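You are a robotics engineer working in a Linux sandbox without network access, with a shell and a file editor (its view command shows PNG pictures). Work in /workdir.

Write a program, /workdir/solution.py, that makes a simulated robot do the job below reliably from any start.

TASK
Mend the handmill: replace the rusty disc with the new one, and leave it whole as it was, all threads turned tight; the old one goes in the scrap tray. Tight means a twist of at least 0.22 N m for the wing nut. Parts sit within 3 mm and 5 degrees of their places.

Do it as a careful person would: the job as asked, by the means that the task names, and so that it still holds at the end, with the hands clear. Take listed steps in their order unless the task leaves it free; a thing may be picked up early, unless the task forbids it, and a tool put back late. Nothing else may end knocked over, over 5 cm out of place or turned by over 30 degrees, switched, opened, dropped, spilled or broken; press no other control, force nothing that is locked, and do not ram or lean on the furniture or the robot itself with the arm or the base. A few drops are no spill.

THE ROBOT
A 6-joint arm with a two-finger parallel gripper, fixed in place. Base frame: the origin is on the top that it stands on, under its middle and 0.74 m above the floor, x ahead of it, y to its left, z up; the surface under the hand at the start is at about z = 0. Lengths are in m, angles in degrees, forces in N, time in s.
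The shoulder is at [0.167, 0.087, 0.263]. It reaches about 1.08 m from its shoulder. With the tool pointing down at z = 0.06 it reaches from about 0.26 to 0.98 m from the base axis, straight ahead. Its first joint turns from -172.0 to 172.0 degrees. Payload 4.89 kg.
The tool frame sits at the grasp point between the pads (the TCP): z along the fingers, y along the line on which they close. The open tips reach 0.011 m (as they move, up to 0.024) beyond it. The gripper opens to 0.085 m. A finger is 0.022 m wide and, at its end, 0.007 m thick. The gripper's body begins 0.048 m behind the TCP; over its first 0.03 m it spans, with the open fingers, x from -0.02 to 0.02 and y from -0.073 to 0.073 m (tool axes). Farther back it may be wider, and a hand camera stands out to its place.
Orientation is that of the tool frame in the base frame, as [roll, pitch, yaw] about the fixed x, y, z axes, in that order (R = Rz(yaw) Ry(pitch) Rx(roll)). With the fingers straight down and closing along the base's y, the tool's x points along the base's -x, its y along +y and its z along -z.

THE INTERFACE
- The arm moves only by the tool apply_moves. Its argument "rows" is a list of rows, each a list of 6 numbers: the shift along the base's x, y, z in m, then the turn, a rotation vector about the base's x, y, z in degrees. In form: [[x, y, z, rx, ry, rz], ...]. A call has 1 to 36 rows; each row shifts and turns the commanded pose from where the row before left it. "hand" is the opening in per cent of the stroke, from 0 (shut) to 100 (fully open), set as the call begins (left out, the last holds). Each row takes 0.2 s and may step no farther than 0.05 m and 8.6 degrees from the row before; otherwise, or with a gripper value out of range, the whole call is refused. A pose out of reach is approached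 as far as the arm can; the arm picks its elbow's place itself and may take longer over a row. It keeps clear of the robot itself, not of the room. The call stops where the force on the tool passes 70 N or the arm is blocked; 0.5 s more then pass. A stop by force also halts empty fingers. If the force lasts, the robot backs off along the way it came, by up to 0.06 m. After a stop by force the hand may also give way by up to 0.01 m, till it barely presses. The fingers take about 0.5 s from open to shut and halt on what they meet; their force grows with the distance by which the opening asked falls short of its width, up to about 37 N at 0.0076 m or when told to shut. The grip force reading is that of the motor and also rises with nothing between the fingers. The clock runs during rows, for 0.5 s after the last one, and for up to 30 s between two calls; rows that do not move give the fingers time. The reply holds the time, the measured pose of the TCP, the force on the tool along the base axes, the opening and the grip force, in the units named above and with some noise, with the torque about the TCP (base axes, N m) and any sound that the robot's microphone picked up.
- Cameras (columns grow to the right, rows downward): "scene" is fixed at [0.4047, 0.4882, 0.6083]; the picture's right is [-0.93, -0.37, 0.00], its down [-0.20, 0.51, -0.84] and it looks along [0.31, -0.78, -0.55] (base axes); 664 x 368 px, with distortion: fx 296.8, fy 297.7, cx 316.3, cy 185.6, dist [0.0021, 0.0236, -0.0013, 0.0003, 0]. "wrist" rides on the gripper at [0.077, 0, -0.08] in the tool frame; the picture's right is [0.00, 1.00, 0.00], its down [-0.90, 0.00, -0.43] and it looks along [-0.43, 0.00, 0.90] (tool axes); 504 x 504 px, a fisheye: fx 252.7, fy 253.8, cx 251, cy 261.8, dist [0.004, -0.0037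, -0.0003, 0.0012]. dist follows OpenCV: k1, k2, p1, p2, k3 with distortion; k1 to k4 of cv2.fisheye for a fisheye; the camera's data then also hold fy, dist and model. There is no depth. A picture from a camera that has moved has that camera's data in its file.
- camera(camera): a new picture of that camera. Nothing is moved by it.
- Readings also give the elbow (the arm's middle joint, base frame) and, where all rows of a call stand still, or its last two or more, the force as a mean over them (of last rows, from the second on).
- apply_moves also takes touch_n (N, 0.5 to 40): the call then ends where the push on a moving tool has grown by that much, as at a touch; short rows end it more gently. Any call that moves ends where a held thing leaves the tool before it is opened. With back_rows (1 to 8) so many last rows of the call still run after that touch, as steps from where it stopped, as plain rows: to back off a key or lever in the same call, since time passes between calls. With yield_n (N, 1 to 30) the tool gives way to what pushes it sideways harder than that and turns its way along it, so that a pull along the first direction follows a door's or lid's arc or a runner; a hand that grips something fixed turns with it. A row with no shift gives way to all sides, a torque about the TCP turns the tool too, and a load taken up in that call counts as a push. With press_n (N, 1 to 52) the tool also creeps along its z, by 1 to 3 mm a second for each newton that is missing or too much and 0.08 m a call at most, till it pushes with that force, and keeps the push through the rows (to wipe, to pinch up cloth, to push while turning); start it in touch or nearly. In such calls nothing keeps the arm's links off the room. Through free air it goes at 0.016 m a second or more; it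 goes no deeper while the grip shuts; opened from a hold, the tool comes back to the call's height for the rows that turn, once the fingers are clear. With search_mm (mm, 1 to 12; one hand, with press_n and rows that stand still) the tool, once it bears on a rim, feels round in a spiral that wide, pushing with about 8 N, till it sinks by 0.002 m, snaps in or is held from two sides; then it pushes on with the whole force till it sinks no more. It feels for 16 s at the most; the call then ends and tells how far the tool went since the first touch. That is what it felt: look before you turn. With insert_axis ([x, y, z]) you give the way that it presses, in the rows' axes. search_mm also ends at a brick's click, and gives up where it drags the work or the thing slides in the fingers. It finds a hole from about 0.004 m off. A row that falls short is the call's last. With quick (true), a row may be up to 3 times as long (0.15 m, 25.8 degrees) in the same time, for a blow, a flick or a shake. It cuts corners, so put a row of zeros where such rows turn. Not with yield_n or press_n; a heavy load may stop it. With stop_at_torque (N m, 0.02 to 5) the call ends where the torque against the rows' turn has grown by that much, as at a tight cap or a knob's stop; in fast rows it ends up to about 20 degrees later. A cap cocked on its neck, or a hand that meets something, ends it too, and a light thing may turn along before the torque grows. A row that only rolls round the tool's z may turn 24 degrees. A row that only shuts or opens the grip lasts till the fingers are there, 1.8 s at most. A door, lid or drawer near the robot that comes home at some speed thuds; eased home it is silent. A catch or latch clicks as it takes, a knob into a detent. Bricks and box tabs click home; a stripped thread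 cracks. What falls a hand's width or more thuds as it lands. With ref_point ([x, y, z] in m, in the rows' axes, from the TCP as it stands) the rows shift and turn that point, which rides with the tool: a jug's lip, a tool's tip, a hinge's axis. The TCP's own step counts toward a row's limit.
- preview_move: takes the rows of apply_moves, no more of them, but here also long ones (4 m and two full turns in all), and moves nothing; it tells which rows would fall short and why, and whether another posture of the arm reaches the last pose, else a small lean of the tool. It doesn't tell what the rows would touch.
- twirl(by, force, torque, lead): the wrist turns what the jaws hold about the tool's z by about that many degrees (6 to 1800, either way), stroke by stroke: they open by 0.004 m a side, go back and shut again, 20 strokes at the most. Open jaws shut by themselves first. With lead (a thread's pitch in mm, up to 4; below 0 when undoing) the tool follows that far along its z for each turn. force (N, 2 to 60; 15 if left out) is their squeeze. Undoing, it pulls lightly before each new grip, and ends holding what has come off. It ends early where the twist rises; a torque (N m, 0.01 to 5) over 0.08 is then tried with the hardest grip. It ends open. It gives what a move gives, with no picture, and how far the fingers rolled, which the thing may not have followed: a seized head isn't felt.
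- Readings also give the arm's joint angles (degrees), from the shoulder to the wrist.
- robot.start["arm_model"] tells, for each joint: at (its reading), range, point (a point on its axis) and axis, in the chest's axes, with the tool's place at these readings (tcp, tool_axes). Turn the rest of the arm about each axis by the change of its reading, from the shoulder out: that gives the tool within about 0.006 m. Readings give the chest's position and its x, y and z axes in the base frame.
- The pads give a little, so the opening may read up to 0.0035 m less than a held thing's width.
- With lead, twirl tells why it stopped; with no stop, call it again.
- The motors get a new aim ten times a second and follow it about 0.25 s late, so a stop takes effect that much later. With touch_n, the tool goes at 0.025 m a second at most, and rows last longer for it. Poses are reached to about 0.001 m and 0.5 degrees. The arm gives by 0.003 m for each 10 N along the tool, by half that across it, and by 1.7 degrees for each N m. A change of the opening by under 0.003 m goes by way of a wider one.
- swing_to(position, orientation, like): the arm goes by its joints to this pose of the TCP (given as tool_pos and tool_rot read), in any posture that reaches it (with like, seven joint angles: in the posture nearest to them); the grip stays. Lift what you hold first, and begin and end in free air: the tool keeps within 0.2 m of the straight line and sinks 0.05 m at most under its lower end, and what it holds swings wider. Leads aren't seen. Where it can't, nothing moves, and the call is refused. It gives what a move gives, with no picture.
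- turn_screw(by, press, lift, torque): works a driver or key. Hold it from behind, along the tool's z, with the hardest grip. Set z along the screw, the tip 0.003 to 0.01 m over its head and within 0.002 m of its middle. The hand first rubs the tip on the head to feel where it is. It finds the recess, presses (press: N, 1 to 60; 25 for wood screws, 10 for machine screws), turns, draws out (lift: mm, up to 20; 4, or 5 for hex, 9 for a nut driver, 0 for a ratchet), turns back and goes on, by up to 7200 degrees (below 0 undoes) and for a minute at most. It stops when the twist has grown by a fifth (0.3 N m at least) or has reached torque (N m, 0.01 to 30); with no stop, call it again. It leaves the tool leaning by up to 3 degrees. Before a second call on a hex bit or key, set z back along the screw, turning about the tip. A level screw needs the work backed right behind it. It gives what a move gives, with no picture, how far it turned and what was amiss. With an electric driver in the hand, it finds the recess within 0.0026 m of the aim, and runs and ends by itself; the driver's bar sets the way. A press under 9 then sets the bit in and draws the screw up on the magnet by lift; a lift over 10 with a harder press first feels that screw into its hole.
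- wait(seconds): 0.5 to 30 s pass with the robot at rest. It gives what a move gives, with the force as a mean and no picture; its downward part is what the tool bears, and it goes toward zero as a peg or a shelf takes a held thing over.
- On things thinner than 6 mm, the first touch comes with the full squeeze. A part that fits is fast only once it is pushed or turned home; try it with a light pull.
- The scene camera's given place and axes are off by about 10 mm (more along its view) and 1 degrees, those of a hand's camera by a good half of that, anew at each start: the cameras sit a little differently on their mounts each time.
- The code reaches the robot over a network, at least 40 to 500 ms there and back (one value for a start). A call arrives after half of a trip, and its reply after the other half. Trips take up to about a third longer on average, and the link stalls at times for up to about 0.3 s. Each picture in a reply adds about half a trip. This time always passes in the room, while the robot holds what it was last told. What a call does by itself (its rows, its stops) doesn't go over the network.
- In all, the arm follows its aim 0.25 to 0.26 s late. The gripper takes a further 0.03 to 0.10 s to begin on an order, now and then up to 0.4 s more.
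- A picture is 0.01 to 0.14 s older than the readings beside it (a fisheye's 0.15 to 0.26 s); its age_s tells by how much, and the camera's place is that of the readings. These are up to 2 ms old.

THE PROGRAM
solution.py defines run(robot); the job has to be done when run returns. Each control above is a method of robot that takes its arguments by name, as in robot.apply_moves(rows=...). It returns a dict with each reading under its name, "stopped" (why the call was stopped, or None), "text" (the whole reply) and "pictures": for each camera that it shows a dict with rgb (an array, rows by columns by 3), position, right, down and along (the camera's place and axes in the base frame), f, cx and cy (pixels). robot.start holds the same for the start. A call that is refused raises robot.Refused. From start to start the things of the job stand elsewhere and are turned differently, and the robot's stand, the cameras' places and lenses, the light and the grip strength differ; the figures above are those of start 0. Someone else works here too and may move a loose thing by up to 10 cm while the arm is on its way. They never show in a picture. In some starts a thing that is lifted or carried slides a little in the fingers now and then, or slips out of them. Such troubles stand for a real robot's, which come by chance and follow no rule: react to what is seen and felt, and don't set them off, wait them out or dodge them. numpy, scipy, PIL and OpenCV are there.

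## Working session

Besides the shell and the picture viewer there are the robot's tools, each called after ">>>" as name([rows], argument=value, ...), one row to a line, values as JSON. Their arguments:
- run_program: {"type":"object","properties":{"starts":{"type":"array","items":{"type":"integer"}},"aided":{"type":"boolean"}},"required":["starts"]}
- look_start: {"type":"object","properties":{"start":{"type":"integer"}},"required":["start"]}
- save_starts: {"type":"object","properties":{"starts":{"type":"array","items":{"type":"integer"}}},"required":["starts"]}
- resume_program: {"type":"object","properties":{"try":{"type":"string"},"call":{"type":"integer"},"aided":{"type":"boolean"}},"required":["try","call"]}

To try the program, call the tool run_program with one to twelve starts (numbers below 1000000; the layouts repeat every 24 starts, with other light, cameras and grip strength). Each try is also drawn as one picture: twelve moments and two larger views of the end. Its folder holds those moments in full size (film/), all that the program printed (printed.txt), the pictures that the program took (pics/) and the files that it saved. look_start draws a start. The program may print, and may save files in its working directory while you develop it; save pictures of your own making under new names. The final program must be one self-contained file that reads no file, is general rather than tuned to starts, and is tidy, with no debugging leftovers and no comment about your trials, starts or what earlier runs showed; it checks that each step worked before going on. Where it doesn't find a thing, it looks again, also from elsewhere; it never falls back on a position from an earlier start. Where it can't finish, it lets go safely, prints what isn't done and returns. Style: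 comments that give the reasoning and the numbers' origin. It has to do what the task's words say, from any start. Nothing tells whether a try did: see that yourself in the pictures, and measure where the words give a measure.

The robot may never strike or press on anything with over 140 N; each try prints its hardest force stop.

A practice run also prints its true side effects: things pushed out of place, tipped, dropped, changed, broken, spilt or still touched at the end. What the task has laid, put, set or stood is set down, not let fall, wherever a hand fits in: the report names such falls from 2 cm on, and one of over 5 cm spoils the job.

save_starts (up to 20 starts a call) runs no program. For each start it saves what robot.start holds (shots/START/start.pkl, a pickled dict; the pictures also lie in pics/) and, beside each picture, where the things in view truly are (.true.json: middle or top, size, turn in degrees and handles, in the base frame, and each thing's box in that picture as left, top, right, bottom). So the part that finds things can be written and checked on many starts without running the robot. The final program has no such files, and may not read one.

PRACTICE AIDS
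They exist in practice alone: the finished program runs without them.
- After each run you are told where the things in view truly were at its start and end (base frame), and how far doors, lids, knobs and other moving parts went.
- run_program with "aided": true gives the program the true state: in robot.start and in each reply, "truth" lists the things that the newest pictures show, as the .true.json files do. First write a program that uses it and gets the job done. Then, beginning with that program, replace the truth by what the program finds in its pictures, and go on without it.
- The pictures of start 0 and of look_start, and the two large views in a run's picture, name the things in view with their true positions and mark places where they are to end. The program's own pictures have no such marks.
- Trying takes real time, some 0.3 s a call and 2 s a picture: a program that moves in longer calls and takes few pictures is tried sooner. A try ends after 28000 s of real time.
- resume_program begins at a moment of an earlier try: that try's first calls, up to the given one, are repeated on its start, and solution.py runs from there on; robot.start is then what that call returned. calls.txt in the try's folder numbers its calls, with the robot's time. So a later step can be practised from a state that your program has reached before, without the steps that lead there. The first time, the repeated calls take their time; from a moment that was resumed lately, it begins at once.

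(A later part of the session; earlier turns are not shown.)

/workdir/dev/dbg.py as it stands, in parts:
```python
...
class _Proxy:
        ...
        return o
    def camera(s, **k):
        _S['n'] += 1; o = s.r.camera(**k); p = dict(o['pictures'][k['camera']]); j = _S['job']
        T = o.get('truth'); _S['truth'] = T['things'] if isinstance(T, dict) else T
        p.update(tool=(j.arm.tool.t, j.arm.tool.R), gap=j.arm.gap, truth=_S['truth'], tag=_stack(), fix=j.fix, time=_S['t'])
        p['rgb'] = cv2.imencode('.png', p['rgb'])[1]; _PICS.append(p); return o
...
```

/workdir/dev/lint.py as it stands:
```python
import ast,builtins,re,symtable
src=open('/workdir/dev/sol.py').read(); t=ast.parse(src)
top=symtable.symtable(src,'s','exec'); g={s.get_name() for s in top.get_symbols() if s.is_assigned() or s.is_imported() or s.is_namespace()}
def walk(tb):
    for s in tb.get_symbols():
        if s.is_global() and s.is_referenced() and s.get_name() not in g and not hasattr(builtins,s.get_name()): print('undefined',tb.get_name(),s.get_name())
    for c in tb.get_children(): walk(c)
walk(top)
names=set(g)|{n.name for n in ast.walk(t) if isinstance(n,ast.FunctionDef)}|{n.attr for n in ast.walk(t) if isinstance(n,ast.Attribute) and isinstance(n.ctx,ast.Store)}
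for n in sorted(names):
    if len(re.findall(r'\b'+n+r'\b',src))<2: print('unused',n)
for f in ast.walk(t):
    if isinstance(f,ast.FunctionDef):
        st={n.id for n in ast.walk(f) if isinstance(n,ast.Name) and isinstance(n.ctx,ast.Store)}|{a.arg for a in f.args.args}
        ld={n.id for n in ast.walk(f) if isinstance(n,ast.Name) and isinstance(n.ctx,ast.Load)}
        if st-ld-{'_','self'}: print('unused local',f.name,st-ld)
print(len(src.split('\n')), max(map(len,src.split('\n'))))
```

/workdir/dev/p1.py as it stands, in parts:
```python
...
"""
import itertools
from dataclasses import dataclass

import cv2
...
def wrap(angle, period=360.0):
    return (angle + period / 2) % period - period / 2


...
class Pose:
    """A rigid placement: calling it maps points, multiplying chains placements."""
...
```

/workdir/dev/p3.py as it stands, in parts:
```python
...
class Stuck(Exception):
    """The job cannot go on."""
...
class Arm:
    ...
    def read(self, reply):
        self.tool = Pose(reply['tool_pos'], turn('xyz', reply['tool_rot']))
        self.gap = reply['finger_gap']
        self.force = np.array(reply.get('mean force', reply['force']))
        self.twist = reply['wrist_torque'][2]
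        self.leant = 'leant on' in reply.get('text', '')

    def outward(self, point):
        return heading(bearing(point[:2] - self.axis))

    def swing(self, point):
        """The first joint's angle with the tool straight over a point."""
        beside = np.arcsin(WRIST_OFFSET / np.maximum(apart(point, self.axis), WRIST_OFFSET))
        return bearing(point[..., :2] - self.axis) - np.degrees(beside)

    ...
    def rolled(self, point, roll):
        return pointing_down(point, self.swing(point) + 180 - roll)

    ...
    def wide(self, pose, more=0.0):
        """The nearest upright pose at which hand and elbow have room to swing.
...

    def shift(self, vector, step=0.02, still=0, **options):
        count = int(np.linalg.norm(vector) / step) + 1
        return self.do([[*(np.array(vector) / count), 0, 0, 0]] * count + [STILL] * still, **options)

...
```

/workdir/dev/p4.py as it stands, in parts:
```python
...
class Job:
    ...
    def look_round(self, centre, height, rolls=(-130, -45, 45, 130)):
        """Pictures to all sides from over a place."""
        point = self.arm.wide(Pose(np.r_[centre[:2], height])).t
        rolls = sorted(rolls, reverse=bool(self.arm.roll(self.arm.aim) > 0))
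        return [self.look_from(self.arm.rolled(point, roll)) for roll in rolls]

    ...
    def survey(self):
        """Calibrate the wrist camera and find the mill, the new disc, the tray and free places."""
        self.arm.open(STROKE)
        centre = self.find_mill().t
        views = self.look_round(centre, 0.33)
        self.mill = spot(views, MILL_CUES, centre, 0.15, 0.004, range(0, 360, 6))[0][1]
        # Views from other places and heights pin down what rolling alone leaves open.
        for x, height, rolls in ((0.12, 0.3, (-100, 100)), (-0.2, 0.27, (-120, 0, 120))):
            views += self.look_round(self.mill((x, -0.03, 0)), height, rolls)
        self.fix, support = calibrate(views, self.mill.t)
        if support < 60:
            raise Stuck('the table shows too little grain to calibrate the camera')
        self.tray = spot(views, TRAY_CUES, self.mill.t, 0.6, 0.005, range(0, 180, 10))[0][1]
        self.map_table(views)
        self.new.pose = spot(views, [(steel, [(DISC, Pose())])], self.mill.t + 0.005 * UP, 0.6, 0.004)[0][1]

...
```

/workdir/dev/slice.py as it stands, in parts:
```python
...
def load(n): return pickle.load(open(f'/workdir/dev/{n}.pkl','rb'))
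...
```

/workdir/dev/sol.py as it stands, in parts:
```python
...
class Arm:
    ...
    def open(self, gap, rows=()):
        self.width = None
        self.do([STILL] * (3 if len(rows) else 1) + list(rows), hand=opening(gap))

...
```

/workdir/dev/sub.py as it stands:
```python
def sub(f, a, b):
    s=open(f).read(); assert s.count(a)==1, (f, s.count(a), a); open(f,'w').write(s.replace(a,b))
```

>>> run_program(starts=[6026], aided=true)

```text
start 6026: the program ran to its end; ended at 2 s after 5 calls; force stops 0; side effects: none; picture: runs/052_start6026/film.png
truly, at the start (base frame, m): handmill body middle [0.165, 0.497, 0.07], turned 45.0 degrees; new disc middle [0.042, 0.36, 0.013], turned 9.0 degrees; mill yoke middle [0.172, 0.489, 0.117], turned 45.0 degrees; wing nut middle [0.127, 0.444, 0.14], turned 45.0 degrees; wing nut middle [0.218, 0.534, 0.14], turned 45.0 degrees; rusty disc middle [0.172, 0.489, 0.099], turned 45.0 degrees; scrap tray top [0.335, 0.69, 0.004], turned 18.0 degrees
truly, at the end (base frame, m): handmill body middle [0.165, 0.497, 0.07], turned 45.0 degrees; new disc middle [0.042, 0.36, 0.013], turned 9.0 degrees; mill yoke middle [0.172, 0.489, 0.117], turned 45.0 degrees; wing nut middle [0.127, 0.444, 0.14], turned 45.0 degrees; wing nut middle [0.218, 0.534, 0.14], turned 45.0 degrees; rusty disc middle [0.172, 0.489, 0.099], turned 45.0 degrees; scrap tray top [0.335, 0.69, 0.004], turned 18.0 degrees
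{'stopped': None, 'time': 0.0, 'tool_pos': [0.2908, 0.2604, 0.4895], 'tool_rot': [-180.0, 0.0, -180.0], 'force': [0.0, 0.3, -0.4], 'wrist_torque': [-0.01, 0.02, 0.02], 'finger_gap': 0.0851, 'gripper_force': 0.1, 'joint angles': [25.7, 4.2, 0.0, 79.2, 263.5, -90.0, -154.2], 'elbow': [0.0867, 0.0213, 0.6865], 'chest position': [-0.0001, 0.0003, 0.2632], 'chest axes': [[1.0, 0.0004, 0.0], [-0.0004, 1.0, 0.0], [0.0, 0.0, 1.0]]}
axis [0.1 0. ] roll 25.923352870453755 swing 25.923352870453726
[[333.1 310.1 489.5   0.    0.    3.4]
 [375.  360.  489.5   0.    0.    6.7]
 [330.  402.3 449.6   0.    0.  -11.8]
 [279.4 438.8 409.8   0.    0.  -30.3]
 [223.8 469.  369.9   0.    0.  -48.8]
 [164.  492.  330.    0.    0.  -67.3]
 [164.  492.  330.    0.    0.  -67.3]]
would fall short: row 5, 6, 7 (row 5: joint 4 at its end (1 is at the shoulder); short by 0.024 m and 6.0 degrees; another posture of the arm reaches the last pose)
[[341.6 329.3 489.5   0.    0.    4.8]
 [390.  400.  489.5   0.    0.    9.7]
 [339.7 438.2 449.6   0.    0.   -9.4]
 [285.  470.  409.8   0.    0.  -28.4]
 [224.6 484.8 369.9   0.    0.  -47.8]
 [164.  492.  330.    0.    0.  -67.3]
 [164.  492.  330.    0.    0.  -67.3]]
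would fall short: row 6, 7 (row 6: joint 4 at its end (1 is at the shoulder); short by 0.074 m and 20.0 degrees; another posture of the arm reaches the last pose)
None
[[333.1 310.1 489.5   0.    0.    3.4]
 [375.  360.  489.5   0.    0.    6.7]
 [345.7 388.8 462.9   0.    0.   23.5]
 [313.7 415.1 436.3   0.    0.   40.4]
 [279.4 438.8 409.8   0.    0.   57.2]
 [242.8 459.7 383.2   0.    0.   74. ]
 [204.3 477.5 356.6   0.    0.   90.9]
 [164.  492.  330.    0.    0.  107.7]
 [164.  492.  330.    0.    0.  107.7]]
would fall short: row 4, 5, 6, 7, 8, 9 (row 4: joint 6 at its end (1 is at the shoulder); short by 0.006 m and 3.0 degrees; another posture of the arm reaches the last pose)
[[341.6 329.3 489.5   0.    0.    4.8]
 [390.  400.  489.5   0.    0.    9.7]
 [339.7 438.2 449.6   0.    0.   34.4]
 [285.  470.  409.8   0.    0.   59.1]
 [224.6 484.8 369.9   0.    0.   83.4]
 [164.  492.  330.    0.    0.  107.7]
 [164.  492.  330.    0.    0.  107.7]]
would fall short: row 4, 5, 6, 7 (row 4: joint 6 at its end (1 is at the shoulder); short by 0.056 m and 19.0 degrees; another posture of the arm reaches the last pose)
None
```

```bash
cd /workdir; cat runs/052_start6026/printed.txt
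```

```text
{'stopped': None, 'time': 0.0, 'tool_pos': [0.2908, 0.2604, 0.4895], 'tool_rot': [-180.0, 0.0, -180.0], 'force': [0.0, 0.3, -0.4], 'wrist_torque': [-0.01, 0.02, 0.02], 'finger_gap': 0.0851, 'gripper_force': 0.1, 'joint angles': [25.7, 4.2, 0.0, 79.2, 263.5, -90.0, -154.2], 'elbow': [0.0867, 0.0213, 0.6865], 'chest position': [-0.0001, 0.0003, 0.2632], 'chest axes': [[1.0, 0.0004, 0.0], [-0.0004, 1.0, 0.0], [0.0, 0.0, 1.0]]}
axis [0.1 0. ] roll 25.923352870453755 swing 25.923352870453726
[[333.1 310.1 489.5   0.    0.    3.4]
 [375.  360.  489.5   0.    0.    6.7]
 [330.  402.3 449.6   0.    0.  -11.8]
 [279.4 438.8 409.8   0.    0.  -30.3]
 [223.8 469.  369.9   0.    0.  -48.8]
 [164.  492.  330.    0.    0.  -67.3]
 [164.  492.  330.    0.    0.  -67.3]]
would fall short: row 5, 6, 7 (row 5: joint 4 at its end (1 is at the shoulder); short by 0.024 m and 6.0 degrees; another posture of the arm reaches the last pose)
[[341.6 329.3 489.5   0.    0.    4.8]
 [390.  400.  489.5   0.    0.    9.7]
 [339.7 438.2 449.6   0.    0.   -9.4]
 [285.  470.  409.8   0.    0.  -28.4]
 [224.6 484.8 369.9   0.    0.  -47.8]
 [164.  492.  330.    0.    0.  -67.3]
 [164.  492.  330.    0.    0.  -67.3]]
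would fall short: row 6, 7 (row 6: joint 4 at its end (1 is at the shoulder); short by 0.074 m and 20.0 degrees; another posture of the arm reaches the last pose)
None
[[333.1 310.1 489.5   0.    0.    3.4]
 [375.  360.  489.5   0.    0.    6.7]
 [345.7 388.8 462.9   0.    0.   23.5]
 [313.7 415.1 436.3   0.    0.   40.4]
 [279.4 438.8 409.8   0.    0.   57.2]
 [242.8 459.7 383.2   0.    0.   74. ]
 [204.3 477.5 356.6   0.    0.   90.9]
 [164.  492.  330.    0.    0.  107.7]
 [164.  492.  330.    0.    0.  107.7]]
would fall short: row 4, 5, 6, 7, 8, 9 (row 4: joint 6 at its end (1 is at the shoulder); short by 0.006 m and 3.0 degrees; another posture of the arm reaches the last pose)
[[341.6 329.3 489.5   0.    0.    4.8]
 [390.  400.  489.5   0.    0.    9.7]
 [339.7 438.2 449.6   0.    0.   34.4]
 [285.  470.  409.8   0.    0.   59.1]
 [224.6 484.8 369.9   0.    0.   83.4]
 [164.  492.  330.    0.    0.  107.7]
 [164.  492.  330.    0.    0.  107.7]]
would fall short: row 4, 5, 6, 7 (row 4: joint 6 at its end (1 is at the shoulder); short by 0.056 m and 19.0 degrees; another posture of the arm reaches the last pose)
None
```

```bash
cd /workdir; cat > dev/post.py <<'E'
import pickle,glob,numpy as np,sys
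np.set_printoptions(suppress=True,precision=2,linewidth=200)
n=0
for f in sorted(glob.glob('/workdir/shots/*/start.pkl'),key=lambda f:int(f.split('/')[-2])):
    k=int(f.split('/')[-2])
    if len(sys.argv)>1 and k<int(sys.argv[1]): continue
    s=pickle.load(open(f,'rb')); j=s['joint angles']; n+=1
    odd=abs(j[5]-90)>5 or j[3]<0 or abs(j[4]-100)>60
    if odd or len(sys.argv)>2: print(k,k%24,s['tool_pos'],s['tool_rot'],j,'ODD' if odd else '')
print(n)
E
python3 dev/post.py 0 all | head -150; python3 - <<'E'
import pickle,glob
s=pickle.load(open(sorted(glob.glob('/workdir/shots/*/start.pkl'))[0],'rb')); print(s['arm_model'])
E
```

```text
0 0 [0.439, -0.2531, 0.4012] [-180.0, 0.0, 180.0] [-50.8, -7.3, 0.0, 103.4, 96.1, 90.0, -50.8] 
1 1 [0.3957, -0.221, 0.305] [-180.0, 0.0, -180.0] [-52.8, -12.3, 0.0, 121.9, 109.6, 90.0, -52.9] 
2 2 [0.2686, 0.4919, 0.3246] [180.0, 0.0, 179.9] [52.4, 6.2, 0.0, 101.5, 107.7, 90.0, 52.5] 
3 3 [0.0235, -0.4884, 0.3448] [180.0, 0.0, 180.0] [-110.2, -1.1, 0.0, 106.0, 104.9, 90.0, -110.2] 
4 4 [0.4379, -0.2874, 0.4072] [-180.0, 0.0, 180.0] [-53.7, -4.7, 0.0, 100.2, 95.5, 90.0, -53.7] 
5 5 [0.5921, 0.0309, 0.3993] [-180.0, 0.1, 180.0] [-11.3, 3.5, 0.0, 93.2, 96.8, 90.0, -11.2] 
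6 6 [0.2878, 0.4372, 0.3552] [180.0, 0.0, -180.0] [46.7, -0.9, 0.0, 104.3, 103.4, 90.0, 46.7] 
7 7 [0.5057, 0.2051, 0.3464] [180.0, 0.0, 180.0] [8.9, -1.0, 0.0, 105.7, 104.8, 90.0, 8.8] 
8 8 [0.4637, 0.1147, 0.4011] [180.0, 0.0, -180.0] [-2.8, -12.5, 0.0, 107.6, 95.1, 90.0, -2.8] 
9 9 [0.3731, -0.3081, 0.3188] [180.0, 0.0, -180.0] [-62.3, -7.2, 0.0, 115.6, 108.4, 90.0, -62.3] 
10 10 [0.5419, 0.0664, 0.4067] [180.0, 0.0, 180.0] [-8.2, -2.9, 0.0, 98.5, 95.7, 90.0, -8.1] 
11 11 [0.2569, 0.5541, 0.3235] [-180.0, 0.0, 179.9] [57.3, 13.1, 0.0, 93.4, 106.5, 90.0, 57.3] 
12 12 [0.2927, -0.4342, 0.3431] [180.0, 0.0, -180.0] [-77.6, -0.6, 0.0, 105.8, 105.2, 90.0, -77.6] 
13 13 [0.4999, -0.2128, 0.3778] [-179.9, 0.0, -180.0] [-41.7, -2.2, 0.0, 102.2, 100.0, 90.0, -41.8] 
14 14 [0.3076, -0.3847, 0.3937] [-180.0, 0.0, -180.0] [-74.3, -7.0, 0.0, 104.2, 97.2, 90.0, -74.2] 
15 15 [0.4693, -0.2557, 0.3659] [-180.0, 0.0, 180.0] [-48.1, -2.7, 0.0, 104.5, 101.8, 90.0, -48.1] 
17 17 [0.5558, -0.3161, 0.3951] [180.0, 0.0, -180.0] [-45.7, 11.4, 0.0, 84.9, 96.2, 90.0, -45.6] 
18 18 [0.5454, 0.0371, 0.3237] [-180.0, 0.0, 180.0] [-11.6, -0.4, 0.0, 108.7, 108.2, 90.0, -11.6] 
19 19 [0.3828, -0.2653, 0.3666] [180.0, 0.0, 180.0] [-58.1, -12.2, 0.0, 112.5, 100.3, 90.0, -58.1] 
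20 20 [0.4187, -0.2012, 0.3576] [-179.9, -0.1, 180.0] [-48.1, -12.8, 0.0, 114.2, 101.4, 90.1, -48.1] 
21 21 [0.5226, 0.2027, 0.3115] [180.0, 0.0, 180.0] [8.3, 2.5, 0.0, 107.5, 110.0, 90.0, 8.3] 
22 22 [0.0824, -0.4652, 0.3947] [180.0, 0.0, 179.9] [-104.0, -5.8, 0.0, 103.0, 97.2, 90.0, -103.9] 
23 23 [0.473, 0.0199, 0.3428] [180.0, 0.0, -180.0] [-16.2, -12.2, 0.0, 116.0, 103.9, 90.0, -16.1] 
24 0 [0.5215, -0.2358, 0.3857] [-179.9, 0.0, -180.0] [-42.0, 1.8, 0.0, 97.0, 98.9, 90.1, -42.0] 
25 1 [0.4535, -0.2737, 0.3581] [180.0, 0.0, -180.0] [-51.0, -3.0, 0.0, 105.8, 102.9, 90.0, -51.0] 
26 2 [0.3056, 0.2392, 0.4096] [-180.0, 0.0, 179.9] [21.4, -24.2, 0.0, 114.1, 89.9, 90.0, 21.4] 
27 3 [0.3697, -0.317, 0.3785] [180.0, 0.0, -180.0] [-63.3, -8.7, 0.0, 107.9, 99.2, 90.0, -63.3] 
28 4 [0.4993, -0.0481, 0.4059] [180.0, 0.0, 180.0] [-23.9, -9.4, 0.0, 104.4, 95.0, 90.0, -23.9] 
29 5 [0.5365, -0.1288, 0.3993] [-180.0, 0.0, -180.0] [-30.9, -1.9, 0.0, 98.7, 96.8, 90.0, -30.9] 
30 6 [0.5853, -0.049, 0.3289] [180.0, 0.0, 180.0] [-20.0, 4.8, 0.0, 102.3, 107.2, 90.0, -20.0] 
31 7 [0.4294, -0.2667, 0.3129] [180.0, 0.0, -180.0] [-52.9, -4.6, 0.0, 114.2, 109.6, 90.0, -52.9] 
32 8 [0.4306, 0.0745, 0.3155] [180.0, 0.0, -180.0] [-9.4, -16.7, 0.0, 123.4, 106.7, 90.0, -9.4] 
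33 9 [0.5133, -0.0661, 0.3261] [180.0, 0.0, 180.0] [-25.3, -4.8, 0.0, 112.4, 107.6, 90.0, -25.4] 
34 10 [0.5446, -0.1311, 0.3889] [180.0, 0.0, 180.0] [-30.6, -0.4, 0.0, 98.8, 98.4, 90.0, -30.6] 
35 11 [0.5025, -0.0425, 0.3556] [-180.0, 0.0, 180.0] [-23.0, -7.7, 0.0, 110.5, 102.7, 90.0, -23.0] 
36 12 [0.4203, -0.4561, 0.3542] [-180.0, 0.0, -179.9] [-65.0, 11.2, 0.0, 91.1, 102.3, 90.0, -65.1] 
37 13 [0.5315, 0.0154, 0.3015] [180.0, 0.0, -180.0] [-14.6, -1.6, 0.0, 113.2, 111.6, 90.0, -14.7] 
38 14 [0.3876, -0.22, 0.3675] [-180.0, 0.0, -180.0] [-53.7, -15.8, 0.0, 114.9, 99.1, 90.0, -53.7] 
39 15 [0.4515, -0.1426, 0.3564] [-180.0, 0.0, -180.0] [-38.7, -12.1, 0.0, 113.9, 101.8, 90.0, -38.8] 
41 17 [0.5058, -0.2435, 0.3573] [-179.9, 0.0, 180.0] [-43.8, 1.2, 0.0, 101.8, 103.1, 90.1, -43.8] 
42 18 [0.4552, -0.4274, 0.3304] [180.0, 0.0, -180.0] [-60.5, 12.2, 0.0, 93.5, 105.7, 90.0, -60.5] 
43 19 [0.3445, -0.3474, 0.348] [-180.0, 0.0, -179.9] [-68.0, -7.0, 0.0, 111.0, 104.1, 90.0, -68.1] 
5009 17 [0.4941, -0.2422, 0.402] [-179.9, -0.1, -180.0] [-44.7, -1.3, 0.0, 97.7, 96.5, 90.1, -44.6] 
5010 18 [0.5121, -0.2163, 0.3547] [-179.9, 0.0, 180.0] [-41.0, 0.3, 0.0, 103.1, 103.5, 90.0, -41.0] 
5011 19 [0.3615, -0.3261, 0.3685] [180.0, 0.0, -180.0] [-64.8, -8.3, 0.0, 109.1, 100.8, 90.0, -64.8] 
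5012 20 [0.3387, -0.3427, 0.3671] [-179.9, 0.0, -179.9] [-68.5, -8.7, 0.0, 109.6, 100.9, 90.0, -68.6] 
5013 21 [0.513, 0.0224, 0.303] [-180.0, 0.0, 180.0] [-14.4, -4.4, 0.0, 115.5, 111.2, 90.0, -14.4] 
5014 22 [0.4427, -0.2752, 0.3432] [180.0, 0.0, -180.0] [-52.2, -3.6, 0.0, 108.7, 105.1, 90.0, -52.2] 
5015 23 [0.5783, -0.0216, 0.3208] [-180.0, 0.0, -180.0] [-17.4, 4.1, 0.0, 104.3, 108.5, 90.0, -17.3] 
5016 0 [0.4406, -0.168, 0.3003] [-179.9, 0.0, -180.0] [-42.6, -9.9, 0.0, 120.7, 110.9, 90.0, -42.6] 
5017 1 [0.4636, -0.2233, 0.338] [-179.9, -0.1, 180.0] [-45.8, -4.8, 0.0, 110.6, 105.8, 90.1, -45.8] 
5018 2 [0.4413, 0.3836, 0.3463] [180.0, 0.0, 179.9] [30.9, 6.3, 0.0, 98.1, 104.4, 90.0, 31.0] 
5019 3 [0.0128, -0.57, 0.3593] [-180.0, 0.0, -180.0] [-108.3, 9.8, 0.0, 92.0, 101.8, 90.0, -108.3] 
5020 4 [0.4169, 0.3176, 0.3819] [-180.0, 0.0, 180.0] [25.3, -3.8, 0.0, 103.1, 99.2, 90.0, 25.3] 
5021 5 [0.4116, -0.1444, 0.3507] [-180.0, 0.0, 180.0] [-42.9, -17.7, 0.0, 118.7, 101.1, 90.0, -42.9] 
5022 6 [0.2905, 0.3288, 0.3287] [180.0, 0.0, -180.0] [35.5, -13.4, 0.0, 119.1, 105.7, 90.0, 35.5] 
5023 7 [0.4746, 0.2514, 0.3706] [-180.0, 0.0, -180.0] [15.2, -2.6, 0.0, 103.6, 101.0, 90.0, 15.2] 
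5024 8 [0.3596, -0.306, 0.3198] [180.0, 0.0, 180.0] [-63.9, -8.9, 0.0, 116.9, 108.0, 90.0, -63.8] 
5025 9 [0.6035, 0.1448, 0.3088] [-180.0, 0.0, -180.0] [1.2, 10.4, 0.0, 99.0, 109.4, 90.0, 1.2] 
5026 10 [0.2893, -0.3365, 0.3868] [180.0, 0.0, -180.0] [-75.0, -14.3, 0.0, 111.1, 96.8, 90.0, -74.9] 
5027 11 [0.4412, 0.0125, 0.3388] [180.0, 0.0, 180.0] [-18.7, -16.9, 0.0, 120.0, 103.1, 90.0, -18.6] 
5028 12 [0.5571, -0.177, 0.4084] [180.0, 0.0, -180.0] [-34.3, 2.7, 0.0, 92.7, 95.4, 90.0, -34.3] 
5033 17 [0.2096, -0.5115, 0.4041] [-180.0, 0.0, -180.0] [-88.3, 3.5, 0.0, 92.5, 96.0, 90.0, -88.3] 
5034 18 [0.4344, -0.0009, 0.3753] [-180.0, 0.1, 180.0] [-21.1, -19.2, 0.0, 116.1, 97.0, 90.0, -21.1] 
5035 19 [0.1777, -0.4062, 0.3272] [-180.0, 0.0, -180.0] [-92.3, -10.1, 0.0, 116.8, 106.7, 90.0, -92.3] 
5036 20 [0.3049, -0.5568, 0.39] [180.0, 0.0, -180.0] [-78.9, 14.2, 0.0, 82.1, 96.3, 90.0, -78.9] 
5037 21 [0.4808, 0.2426, 0.3385] [-180.0, 0.0, 180.0] [13.9, -1.4, 0.0, 107.2, 105.9, 90.0, 13.9] 
5038 22 [0.4172, -0.1237, 0.3838] [-180.0, 0.0, 180.0] [-39.9, -18.7, 0.0, 114.5, 95.8, 90.0, -39.9] 
5039 23 [0.113, -0.5044, 0.3151] [180.0, 0.0, 180.0] [-99.3, 2.6, 0.0, 106.8, 109.5, 90.0, -99.3] 
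5040 0 [0.4941, 0.1774, 0.4086] [180.0, 0.0, 180.0] [5.6, -5.5, 0.0, 100.7, 95.2, 90.0, 5.6] 
5041 1 [0.5559, 0.1871, 0.3048] [180.0, 0.0, -180.0] [6.0, 6.2, 0.0, 104.5, 110.7, 90.0, 6.0] 
5042 2 [0.0291, 0.5612, 0.3175] [180.0, 0.0, 180.0] [79.3, 9.9, 0.0, 98.2, 108.2, 90.0, 79.4] 
5043 3 [0.5486, -0.322, 0.3359] [-180.0, 0.0, -180.0] [-46.6, 12.3, 0.0, 92.5, 104.8, 90.0, -46.6] 
5044 4 [0.3971, 0.3958, 0.3098] [-180.0, 0.0, 180.0] [34.7, 4.6, 0.0, 105.5, 110.2, 90.0, 34.7] 
5045 5 [0.453, -0.3299, 0.3764] [-180.0, 0.0, 180.0] [-55.2, 1.3, 0.0, 98.9, 100.2, 90.0, -55.2] 
5046 6 [0.4029, 0.352, 0.3918] [180.0, 0.0, 180.0] [30.0, -2.1, 0.0, 99.9, 97.9, 90.0, 30.0] 
5047 7 [0.5054, 0.1648, 0.4047] [-180.0, 0.0, -180.0] [3.9, -4.6, 0.0, 100.5, 95.9, 90.0, 3.9] 
5048 8 [0.4217, -0.4122, 0.3807] [180.0, 0.0, 180.0] [-62.8, 6.2, 0.0, 93.1, 99.2, 90.0, -62.8] 
5049 9 [0.5793, 0.2067, 0.3939] [180.0, 0.0, 180.0] [7.8, 7.3, 0.0, 89.9, 97.1, 90.0, 7.8] 
5050 10 [0.5705, 0.0708, 0.3921] [180.0, 0.0, 180.0] [-7.2, 1.4, 0.0, 96.5, 97.9, 90.0, -7.2] 
5051 11 [0.4937, 0.2231, 0.3107] [180.0, 0.0, -180.0] [11.2, 0.3, 0.0, 109.9, 110.3, 90.0, 11.2] 
5052 12 [0.4395, -0.4563, 0.3332] [-180.0, 0.0, -179.9] [-63.3, 13.5, 0.0, 91.4, 105.0, 90.0, -63.4] 
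5060 20 [0.2795, -0.3394, 0.3252] [180.0, 0.0, -180.0] [-76.5, -12.9, 0.0, 119.2, 106.3, 90.0, -76.5] 
5061 21 [0.5563, -0.2176, 0.3911] [180.0, 0.0, -180.0] [-38.0, 4.9, 0.0, 92.9, 97.8, 90.0, -38.0] 
5062 22 [0.5738, -0.0644, 0.3987] [-180.0, 0.0, -180.0] [-22.2, 1.6, 0.0, 95.3, 96.9, 90.0, -22.1] 
5063 23 [0.2127, -0.548, 0.3215] [180.0, 0.0, 180.0] [-88.1, 10.7, 0.0, 96.7, 107.4, 90.0, -88.0] 
5064 0 [0.3081, -0.4085, 0.3751] [-180.0, 0.0, 180.0] [-75.0, -3.6, 0.0, 103.9, 100.3, 90.0, -75.0] 
5065 1 [0.5342, -0.1077, 0.3675] [-180.0, 0.0, 180.0] [-28.8, -2.2, 0.0, 103.7, 101.5, 90.0, -28.8] 
5066 2 [0.2531, 0.4999, 0.3206] [-180.0, 0.0, 179.9] [54.3, 6.6, 0.0, 101.6, 108.2, 90.0, 54.4] 
5067 3 [0.1195, -0.5558, 0.365] [-180.0, 0.0, 180.0] [-97.8, 7.9, 0.0, 93.4, 101.3, 90.0, -97.8] 
5068 4 [0.4691, 0.1994, 0.3483] [-180.0, 0.0, 180.0] [8.9, -6.1, 0.0, 110.2, 104.1, 90.0, 8.8] 
5069 5 [0.4527, 0.3882, 0.3828] [-180.0, 0.0, 180.0] [30.6, 6.5, 0.0, 92.3, 98.9, 90.0, 30.6] 
5070 6 [0.5006, 0.1506, 0.3568] [-180.0, 0.0, -180.0] [2.1, -4.9, 0.0, 107.8, 102.9, 90.0, 2.1] 
5071 7 [0.5535, 0.088, 0.369] [180.0, 0.0, 180.0] [-5.4, -0.2, 0.0, 101.5, 101.4, 90.0, -5.4] 
5072 8 [0.4513, -0.3742, 0.3743] [-180.0, 0.0, -180.0] [-58.0, 5.4, 0.0, 94.9, 100.3, 90.0, -58.0] 
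5073 9 [0.5599, -0.185, 0.388] [180.0, 0.0, 180.0] [-34.9, 3.8, 0.0, 94.6, 98.4, 90.0, -34.9] 
5074 10 [0.3876, -0.4708, 0.3514] [180.0, 0.0, -180.0] [-68.6, 10.4, 0.0, 92.6, 102.9, 90.0, -68.6] 
5075 11 [0.5345, 0.0186, 0.3717] [180.0, 0.0, -180.0] [-14.2, -3.8, 0.0, 104.6, 100.8, 90.0, -14.1] 
5076 12 [0.625, 0.1222, 0.3866] [180.0, 0.0, -180.0] [-1.2, 10.0, 0.0, 87.7, 97.7, 90.0, -1.2] 
5077 13 [0.5205, -0.087, 0.3983] [180.0, 0.0, 180.0] [-27.3, -5.4, 0.0, 102.1, 96.7, 90.0, -27.3] 
5078 14 [0.1154, -0.4795, 0.3174] [-180.0, 0.0, 180.0] [-99.5, -0.9, 0.0, 110.0, 109.2, 90.0, -99.5] 
5079 15 [0.4546, -0.0305, 0.3928] [-179.9, 0.0, -179.9] [-24.2, -16.1, 0.0, 111.5, 95.4, 90.0, -24.2] 
5084 20 [0.4766, -0.1645, 0.362] [180.0, 0.0, 180.0] [-39.0, -7.6, 0.0, 109.4, 101.8, 90.0, -38.9] 
5085 21 [0.288, -0.4561, 0.3441] [-180.0, 0.0, 180.0] [-78.7, 1.8, 0.0, 103.2, 105.0, 90.0, -78.7] 
5086 22 [0.4695, -0.3878, 0.3658] [180.0, 0.0, 180.0] [-57.1, 8.6, 0.0, 92.4, 101.1, 90.0, -57.1] 
5087 23 [0.3293, -0.5479, 0.3016] [-180.0, 0.0, -180.0] [-76.5, 17.1, 0.0, 91.6, 108.7, 90.0, -76.4] 
5088 0 [0.4923, -0.3089, 0.3066] [-180.0, 0.0, 180.0] [-50.2, 6.3, 0.0, 104.1, 110.4, 90.0, -50.2] 
5089 1 [0.5027, 0.2309, 0.3915] [180.0, 0.1, 180.0] [12.0, -1.0, 0.0, 99.0, 98.1, 90.0, 11.9] 
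5090 2 [-0.0753, 0.4939, 0.3406] [180.0, 0.0, 180.0] [90.1, 2.2, 0.0, 103.3, 105.5, 90.0, 90.2] 
5091 3 [0.4961, -0.1931, 0.4045] [-180.0, 0.0, 180.0] [-40.2, -4.4, 0.0, 100.3, 95.9, 90.0, -40.1] 
5092 4 [0.3298, 0.3559, 0.3464] [-180.0, 0.0, 180.0] [35.4, -7.3, 0.0, 111.5, 104.1, 90.0, 35.4] 
5093 5 [0.4203, -0.2264, 0.3366] [180.0, 0.0, -180.0] [-50.5, -10.1, 0.0, 115.3, 105.2, 90.0, -50.5] 
5094 6 [0.4607, 0.0879, 0.3644] [180.0, 0.0, 180.0] [-6.7, -13.3, 0.0, 113.6, 100.3, 90.0, -6.7] 
5095 7 [0.2656, -0.4423, 0.3068] [180.0, 0.0, -180.0] [-81.0, 0.3, 0.0, 110.4, 110.8, 90.0, -81.0] 
5096 8 [0.5261, -0.0532, 0.3203] [-180.0, 0.0, 180.0] [-23.1, -2.8, 0.0, 111.4, 108.6, 90.0, -23.1] 
5097 9 [0.6013, -0.2292, 0.3516] [180.0, 0.0, 180.0] [-36.1, 12.2, 0.0, 90.3, 102.5, 90.0, -36.1] 
5098 10 [0.5753, -0.12, 0.3074] [180.0, 0.0, 180.0] [-27.8, 6.1, 0.0, 104.2, 110.3, 90.0, -27.7] 
5099 11 [0.2895, 0.5198, 0.3868] [180.0, 0.0, 179.9] [52.5, 8.6, 0.0, 89.4, 98.0, 90.0, 52.6] 
5100 12 [0.3099, -0.5016, 0.3947] [180.0, 0.0, 180.0] [-77.4, 7.4, 0.0, 89.5, 97.0, 90.0, -77.4] 
5101 13 [0.2543, -0.46, 0.3954] [180.0, 0.0, -180.0] [-82.7, -1.0, 0.0, 98.4, 97.4, 90.0, -82.7] 
5102 14 [0.5221, -0.228, 0.3074] [-179.9, 0.0, 180.0] [-41.3, 4.1, 0.0, 106.4, 110.6, 90.0, -41.3] 
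5103 15 [0.4954, 0.2929, 0.3106] [-180.0, 0.0, -180.0] [19.1, 5.3, 0.0, 104.7, 109.9, 90.0, 19.1] 
122
{'at': [-50.84, -7.32, 0.0, 103.37, 96.05, 90.0, -50.84], 'range': [[-170.0, 170.0], [-95.0, 112.0], [0.0, 0.0], [2.0, 164.0], [-66.0, 273.0], [-170.0, 170.0], [-175.0, 175.0]], 'point': [[0.06, 0.0, 0.0], [0.167, 0.0871, 0.0], [0.167, 0.0871, 0.0], [0.0312, 0.0464, 0.4216], [0.2774, -0.2559, 0.3803], [0.3759, -0.1756, 0.3803], [0.439, -0.2532, 0.2803]], 'axis': [[0.0, 0.0, 1.0], [0.7754, 0.6315, 0.0], [0.0, 0.0, 0.0], [0.7754, 0.6315, 0.0], [-0.7754, -0.6315, 0.0], [-0.6315, 0.7754, 0.0], [0.0, 0.0, -1.0]], 'slides': [False, False, False, False, False, False, False], 'tcp': [0.439, -0.2532, 0.1382], 'tool_axes': [[-1.0, 0.0, 0.0], [0.0, 1.0, 0.0], [0.0, 0.0, -1.0]]}
```

>>> save_starts(starts=[6026,7202,7226,7250,7274,7298,7322,7346,7370,7394,7418,7442,7211,7235,7259,7283,7206,7230,7254,7278])

```text
shots/6026: start.pkl, pics/000_scene.true.json, pics/000_wrist.true.json
shots/7202: start.pkl, pics/000_scene.true.json, pics/000_wrist.true.json
shots/7226: start.pkl, pics/000_scene.true.json, pics/000_wrist.true.json
shots/7250: start.pkl, pics/000_scene.true.json, pics/000_wrist.true.json
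shots/7274: start.pkl, pics/000_scene.true.json, pics/000_wrist.true.json
shots/7298: start.pkl, pics/000_scene.true.json, pics/000_wrist.true.json
shots/7322: start.pkl, pics/000_scene.true.json, pics/000_wrist.true.json
shots/7346: start.pkl, pics/000_scene.true.json, pics/000_wrist.true.json
shots/7370: start.pkl, pics/000_scene.true.json, pics/000_wrist.true.json
shots/7394: start.pkl, pics/000_scene.true.json, pics/000_wrist.true.json
shots/7418: start.pkl, pics/000_scene.true.json, pics/000_wrist.true.json
shots/7442: start.pkl, pics/000_scene.true.json, pics/000_wrist.true.json
shots/7211: start.pkl, pics/000_scene.true.json, pics/000_wrist.true.json
shots/7235: start.pkl, pics/000_scene.true.json, pics/000_wrist.true.json
shots/7259: start.pkl, pics/000_scene.true.json, pics/000_wrist.true.json
shots/7283: start.pkl, pics/000_scene.true.json, pics/000_wrist.true.json
shots/7206: start.pkl, pics/000_scene.true.json, pics/000_wrist.true.json
shots/7230: start.pkl, pics/000_scene.true.json, pics/000_wrist.true.json
shots/7254: start.pkl, pics/000_scene.true.json, pics/000_wrist.true.json
shots/7278: start.pkl, pics/000_scene.true.json, pics/000_wrist.true.json
```

```bash
cd /workdir; python3 dev/post.py 6000 all; python3 - <<'E'
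import pickle,glob,json,numpy as np
s=pickle.load(open('/workdir/shots/6026/start.pkl','rb')); print(s['arm_model'])
# start heights in all earlier runs
z=[]
for f in glob.glob('/workdir/runs/*/pics/000_wrist.json'):
    p=json.load(open(f)); z.append((round(p['position'][2]-0.08,3),f.split('/')[3]))
print(len(z), sorted(z)[-8:], sorted(z)[:3])
E
grep -l swing_to runs/*/calls.txt | head
```

```text
6026 2 [0.2908, 0.2604, 0.4895] [-180.0, 0.0, -180.0] [25.7, 4.2, 0.0, 79.2, 263.5, -90.0, -154.2] ODD
7202 2 [0.174, 0.4432, 0.3355] [-180.0, 0.0, -180.0] [58.5, -5.3, 0.0, 111.4, 106.1, 90.0, 58.6] 
7206 6 [0.5377, 0.0961, 0.4015] [180.0, 0.0, 179.9] [-4.6, -2.8, 0.0, 99.3, 96.4, 90.0, -4.5] 
7211 11 [0.5035, -0.0321, 0.3459] [-180.0, 0.0, 180.0] [-21.7, -7.4, 0.0, 111.7, 104.3, 90.0, -21.6] 
7226 2 [0.0154, 0.5126, 0.3899] [-180.0, 0.0, -180.0] [79.8, 1.2, 0.0, 97.0, 98.2, 90.0, 79.9] 
7230 6 [0.514, 0.2648, 0.3175] [-180.0, 0.0, 180.0] [15.5, 5.0, 0.0, 103.9, 108.9, 90.0, 15.5] 
7235 11 [0.566, 0.1438, 0.3595] [-180.0, 0.0, 180.0] [1.0, 3.7, 0.0, 98.9, 102.6, 90.0, 1.1] 
7250 2 [-0.1595, 0.3547, 0.351] [180.0, 0.0, 180.0] [103.0, -11.9, 0.0, 114.6, 102.7, 90.0, 103.0] 
7254 6 [0.3371, 0.4291, 0.3337] [-180.0, 0.0, -180.0] [42.0, 2.3, 0.0, 104.3, 106.6, 90.0, 41.9] 
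7259 11 [0.4123, 0.2498, 0.3709] [-180.0, 0.0, 179.9] [17.3, -10.2, 0.0, 110.3, 100.1, 90.0, 17.3] 
7274 2 [-0.0937, 0.5537, 0.3661] [180.0, 0.0, 180.0] [92.0, 10.0, 0.0, 90.8, 100.8, 90.0, 92.1] 
7278 6 [0.5458, 0.2569, 0.3094] [-180.0, 0.0, -180.0] [13.8, 8.6, 0.0, 101.0, 109.7, 90.0, 13.8] 
7283 11 [0.4714, 0.2606, 0.3744] [180.0, 0.0, 179.9] [16.4, -2.2, 0.0, 102.7, 100.5, 90.0, 16.4] 
7298 2 [0.1754, 0.4407, 0.4094] [180.0, 0.0, 179.9] [58.1, -7.2, 0.0, 102.1, 94.9, 90.0, 58.2] 
7322 2 [0.2659, 0.2855, 0.2794] [-180.0, 0.0, -180.0] [31.8, -19.1, 0.0, 130.6, 111.4, 90.0, 31.9] 
7346 2 [-0.2389, 0.5072, 0.3441] [-180.0, 0.0, 179.9] [107.4, 12.6, 0.0, 91.0, 103.5, 90.0, 107.4] 
7370 2 [0.2679, 0.4921, 0.372] [-180.0, 0.0, 179.9] [52.5, 4.6, 0.0, 96.1, 100.7, 90.0, 52.6] 
7394 2 [-0.0666, 0.5577, 0.3346] [180.0, 0.0, -180.0] [89.2, 10.6, 0.0, 94.8, 105.4, 90.0, 89.3] 
7418 2 [-0.1117, 0.4619, 0.3441] [-180.0, 0.0, 180.0] [94.6, -0.6, 0.0, 105.7, 105.1, 90.0, 94.6] 
7442 2 [0.2167, 0.422, 0.4094] [180.0, 0.0, 179.9] [52.3, -8.0, 0.0, 102.7, 94.8, 90.0, 52.4] 
20
{'at': [25.7, 4.25, 0.0, 79.23, 263.49, -90.0, -154.23], 'range': [[-170.0, 170.0], [-95.0, 112.0], [0.0, 0.0], [2.0, 164.0], [-66.0, 273.0], [-170.0, 170.0], [-175.0, 175.0]], 'point': [[0.06, 0.0, 0.0], [0.0002, 0.1243, 0.0], [0.0002, 0.1243, 0.0], [0.0853, 0.02, 0.4239], [0.4362, 0.1889, 0.4684], [0.3812, 0.3033, 0.4684], [0.2911, 0.2599, 0.3684]], 'axis': [[0.0, 0.0, 1.0], [-0.4337, 0.9011, 0.0], [0.0, 0.0, 0.0], [-0.4337, 0.9011, 0.0], [0.4337, -0.9011, 0.0], [0.9011, 0.4337, 0.0002], [0.0001, 0.0001, -1.0]], 'slides': [False, False, False, False, False, False, False], 'tcp': [0.2911, 0.26, 0.2263], 'tool_axes': [[-1.0, 0.0012, -0.0001], [0.0012, 1.0, 0.0001], [0.0001, 0.0001, -1.0]]}
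132 [(0.404, '050_start6020'), (0.405, '036_start1026'), (0.405, '048_start6010'), (0.407, '050_start6021'), (0.408, '037_start2036'), (0.409, '047_start26'), (0.489, '051_start6026'), (0.489, '052_start6026')] [(0.279, '039_start3002'), (0.299, '037_start2026'), (0.299, '039_start3014')]
```

```bash
cd /workdir; cat > solution.py <<'E'
import numpy as np
from scipy.spatial.transform import Rotation as Rot
def run(robot):
    s = robot.start; j = np.array(s['joint angles']); p = np.array(s['tool_pos'])
    out = np.array([np.cos(np.radians(j[0])), np.sin(np.radians(j[0])), 0])
    like = [j[0], j[1], 0, j[3], j[1] + j[3], 90, j[0]]
    for goal in (p + 0.2 * out, p + 0.2 * out - [0, 0, 0.1], p + 0.1 * out, p):
        try:
            o = robot.swing_to(position=goal.tolist(), orientation=s['tool_rot'], like=[float(a) for a in like])
            print(goal, o['text']); break
        except robot.Refused as e:
            print(goal, 'refused', e)
E
```

```text
(no output)
```

>>> run_program(starts=[6026], aided=true)

```text
start 6026: the program ran to its end; ended at 6 s after 1 calls; force stops 0; side effects: none; picture: runs/054_start6026/film.png
truly, at the start (base frame, m): handmill body middle [0.165, 0.497, 0.07], turned 45.0 degrees; new disc middle [0.042, 0.36, 0.013], turned 9.0 degrees; mill yoke middle [0.172, 0.489, 0.117], turned 45.0 degrees; wing nut middle [0.127, 0.444, 0.14], turned 45.0 degrees; wing nut middle [0.218, 0.534, 0.14], turned 45.0 degrees; rusty disc middle [0.172, 0.489, 0.099], turned 45.0 degrees; scrap tray top [0.335, 0.69, 0.004], turned 18.0 degrees
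truly, at the end (base frame, m): handmill body middle [0.165, 0.497, 0.07], turned 45.0 degrees; new disc middle [0.042, 0.36, 0.013], turned 9.0 degrees; mill yoke middle [0.172, 0.489, 0.117], turned 45.0 degrees; wing nut middle [0.127, 0.444, 0.14], turned 45.0 degrees; wing nut middle [0.218, 0.534, 0.14], turned 45.0 degrees; rusty disc middle [0.172, 0.489, 0.099], turned 45.0 degrees; scrap tray top [0.335, 0.69, 0.004], turned 18.0 degrees
[0.4710154  0.34713182 0.4895    ] time: 5.6
tool_pos: [0.4708, 0.3471, 0.4897]
tool_rot: [-180.0, 0.1, 179.9]
force: [0.0, -0.3, -0.8]
wrist_torque: [0.02, 0.0, 0.03]
finger_gap: 0.0851
gripper_force: 0.1
joint angles: [25.8, 4.2, 0.0, 79.3, 83.6, 90.1, 25.9]
elbow: [0.0867, 0.0213, 0.6865]
chest position: [0.0001, 0.0001, 0.2632]
chest axes: [[1.0, 0.0, 0.0], [0.0, 1.0, 0.0], [0.0, 0.0, 1.0]]
```

View /workdir/runs/054_start6026/film.png

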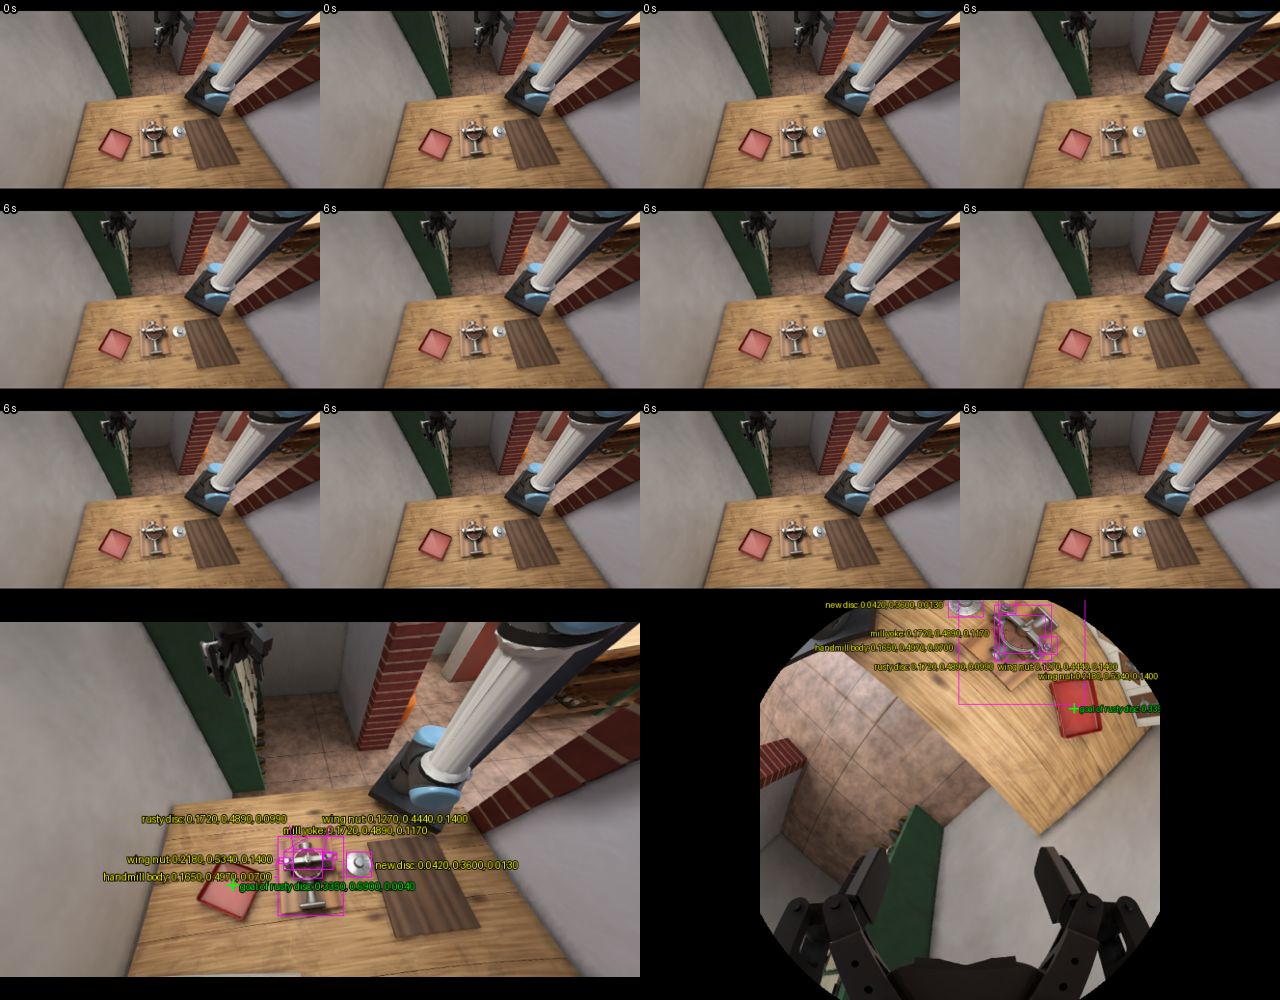

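```bash
cd /workdir/dev; python3 - <<'E'
from sub import sub
sub('p3.py','''        self.gap = reply['finger_gap']
''','''        self.joints, self.gap = reply['joint angles'], reply['finger_gap']
''')
sub('p3.py','''    def shift(self, vector''','''    def unfolded(self):
        """Whether the arm is in the posture assumed here: facing the tool, the wrist beyond the forearm."""
        return self.joints[5] > 0 and abs(wrap(self.joints[0] - self.swing(self.tool.t))) < 90

    def unfold(self, point):
        """Swing into that posture: with the wrist folded back, the hand cannot get down to the table.

        A swing strays by up to 0.2, so it is made high up and, if it can be, toward a free point.
        """
        for target in (point, self.tool.t + 0.2 * self.outward(self.tool.t)):
            if not self.unfolded():
                goal = self.wide(self.rolled(np.r_[target[:2], 0.45], 0))
                like = [float(self.swing(goal.t)), 0, 0, 90, 90, 90, 0]
                with suppress(self.robot.Refused):
                    self.read(self.robot.swing_to(position=goal.t.tolist(),
                                                  orientation=[180, 0, float(goal.yaw)], like=like))
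                    self.aim = self.tool
        if not self.unfolded():
            raise Stuck('the arm cannot unfold its wrist')

    def shift(self, vector''')
sub('p1.py','''import itertools
''','''import itertools
from contextlib import suppress
''')
sub('p4.py','''        point = self.arm.wide(Pose(np.r_[centre[:2], height])).t
''','''        self.arm.unfold(centre)
        point = self.arm.wide(Pose(np.r_[centre[:2], height])).t
''')
sub('p4.py',"'the table shows too little grain to calibrate the camera'","'the pictures share too little of the table to calibrate the camera'")
sub('dbg.py','''    def camera(s, **k):''','''    def swing_to(s, **k):
        _S['n'] += 1
        try: o = s.r.swing_to(**k)
        except s.Refused as e: print('swing refused', k, e); raise
        print('swing', o['time'], o['tool_pos'], o['tool_rot'], o['joint angles'], o['stopped'], o['force']); return o
    def camera(s, **k):''')
E
cp dbg.py dbg_plain.py; sh mk.sh; python3 lint.py; python3 -c "
print([8018+24*i for i in range(20)], 8018%24); print([8498+24*i for i in range(20)]);print([8978+24*i for i in range(20)])"
```

```text
unused __call__
unused __mul__
unused run
1470 109
[8018, 8042, 8066, 8090, 8114, 8138, 8162, 8186, 8210, 8234, 8258, 8282, 8306, 8330, 8354, 8378, 8402, 8426, 8450, 8474] 2
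[8498, 8522, 8546, 8570, 8594, 8618, 8642, 8666, 8690, 8714, 8738, 8762, 8786, 8810, 8834, 8858, 8882, 8906, 8930, 8954]
[8978, 9002, 9026, 9050, 9074, 9098, 9122, 9146, 9170, 9194, 9218, 9242, 9266, 9290, 9314, 9338, 9362, 9386, 9410, 9434]
```

>>> save_starts(starts=[8018,8042,8066,8090,8114,8138,8162,8186,8210,8234,8258,8282,8306,8330,8354,8378,8402,8426,8450,8474])

```text
start 8018: the simulator could not run this start; take another
shots/8042: start.pkl, pics/000_scene.true.json, pics/000_wrist.true.json
shots/8066: start.pkl, pics/000_scene.true.json, pics/000_wrist.true.json
shots/8090: start.pkl, pics/000_scene.true.json, pics/000_wrist.true.json
shots/8114: start.pkl, pics/000_scene.true.json, pics/000_wrist.true.json
shots/8138: start.pkl, pics/000_scene.true.json, pics/000_wrist.true.json
shots/8162: start.pkl, pics/000_scene.true.json, pics/000_wrist.true.json
shots/8186: start.pkl, pics/000_scene.true.json, pics/000_wrist.true.json
shots/8210: start.pkl, pics/000_scene.true.json, pics/000_wrist.true.json
shots/8234: start.pkl, pics/000_scene.true.json, pics/000_wrist.true.json
shots/8258: start.pkl, pics/000_scene.true.json, pics/000_wrist.true.json
shots/8282: start.pkl, pics/000_scene.true.json, pics/000_wrist.true.json
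shots/8306: start.pkl, pics/000_scene.true.json, pics/000_wrist.true.json
shots/8330: start.pkl, pics/000_scene.true.json, pics/000_wrist.true.json
shots/8354: start.pkl, pics/000_scene.true.json, pics/000_wrist.true.json
shots/8378: start.pkl, pics/000_scene.true.json, pics/000_wrist.true.json
shots/8402: start.pkl, pics/000_scene.true.json, pics/000_wrist.true.json
shots/8426: start.pkl, pics/000_scene.true.json, pics/000_wrist.true.json
shots/8450: start.pkl, pics/000_scene.true.json, pics/000_wrist.true.json
shots/8474: start.pkl, pics/000_scene.true.json, pics/000_wrist.true.json
```

>>> save_starts(starts=[8498,8522,8546,8570,8594,8618,8642,8666,8690,8714,8738,8762,8786,8810,8834,8858,8882,8906,8930,8954])

```text
shots/8498: start.pkl, pics/000_scene.true.json, pics/000_wrist.true.json
shots/8522: start.pkl, pics/000_scene.true.json, pics/000_wrist.true.json
shots/8546: start.pkl, pics/000_scene.true.json, pics/000_wrist.true.json
shots/8570: start.pkl, pics/000_scene.true.json, pics/000_wrist.true.json
shots/8594: start.pkl, pics/000_scene.true.json, pics/000_wrist.true.json
shots/8618: start.pkl, pics/000_scene.true.json, pics/000_wrist.true.json
shots/8642: start.pkl, pics/000_scene.true.json, pics/000_wrist.true.json
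shots/8666: start.pkl, pics/000_scene.true.json, pics/000_wrist.true.json
shots/8690: start.pkl, pics/000_scene.true.json, pics/000_wrist.true.json
shots/8714: start.pkl, pics/000_scene.true.json, pics/000_wrist.true.json
shots/8738: start.pkl, pics/000_scene.true.json, pics/000_wrist.true.json
shots/8762: start.pkl, pics/000_scene.true.json, pics/000_wrist.true.json
shots/8786: start.pkl, pics/000_scene.true.json, pics/000_wrist.true.json
shots/8810: start.pkl, pics/000_scene.true.json, pics/000_wrist.true.json
shots/8834: start.pkl, pics/000_scene.true.json, pics/000_wrist.true.json
shots/8858: start.pkl, pics/000_scene.true.json, pics/000_wrist.true.json
shots/8882: start.pkl, pics/000_scene.true.json, pics/000_wrist.true.json
shots/8906: start.pkl, pics/000_scene.true.json, pics/000_wrist.true.json
shots/8930: start.pkl, pics/000_scene.true.json, pics/000_wrist.true.json
shots/8954: start.pkl, pics/000_scene.true.json, pics/000_wrist.true.json
```

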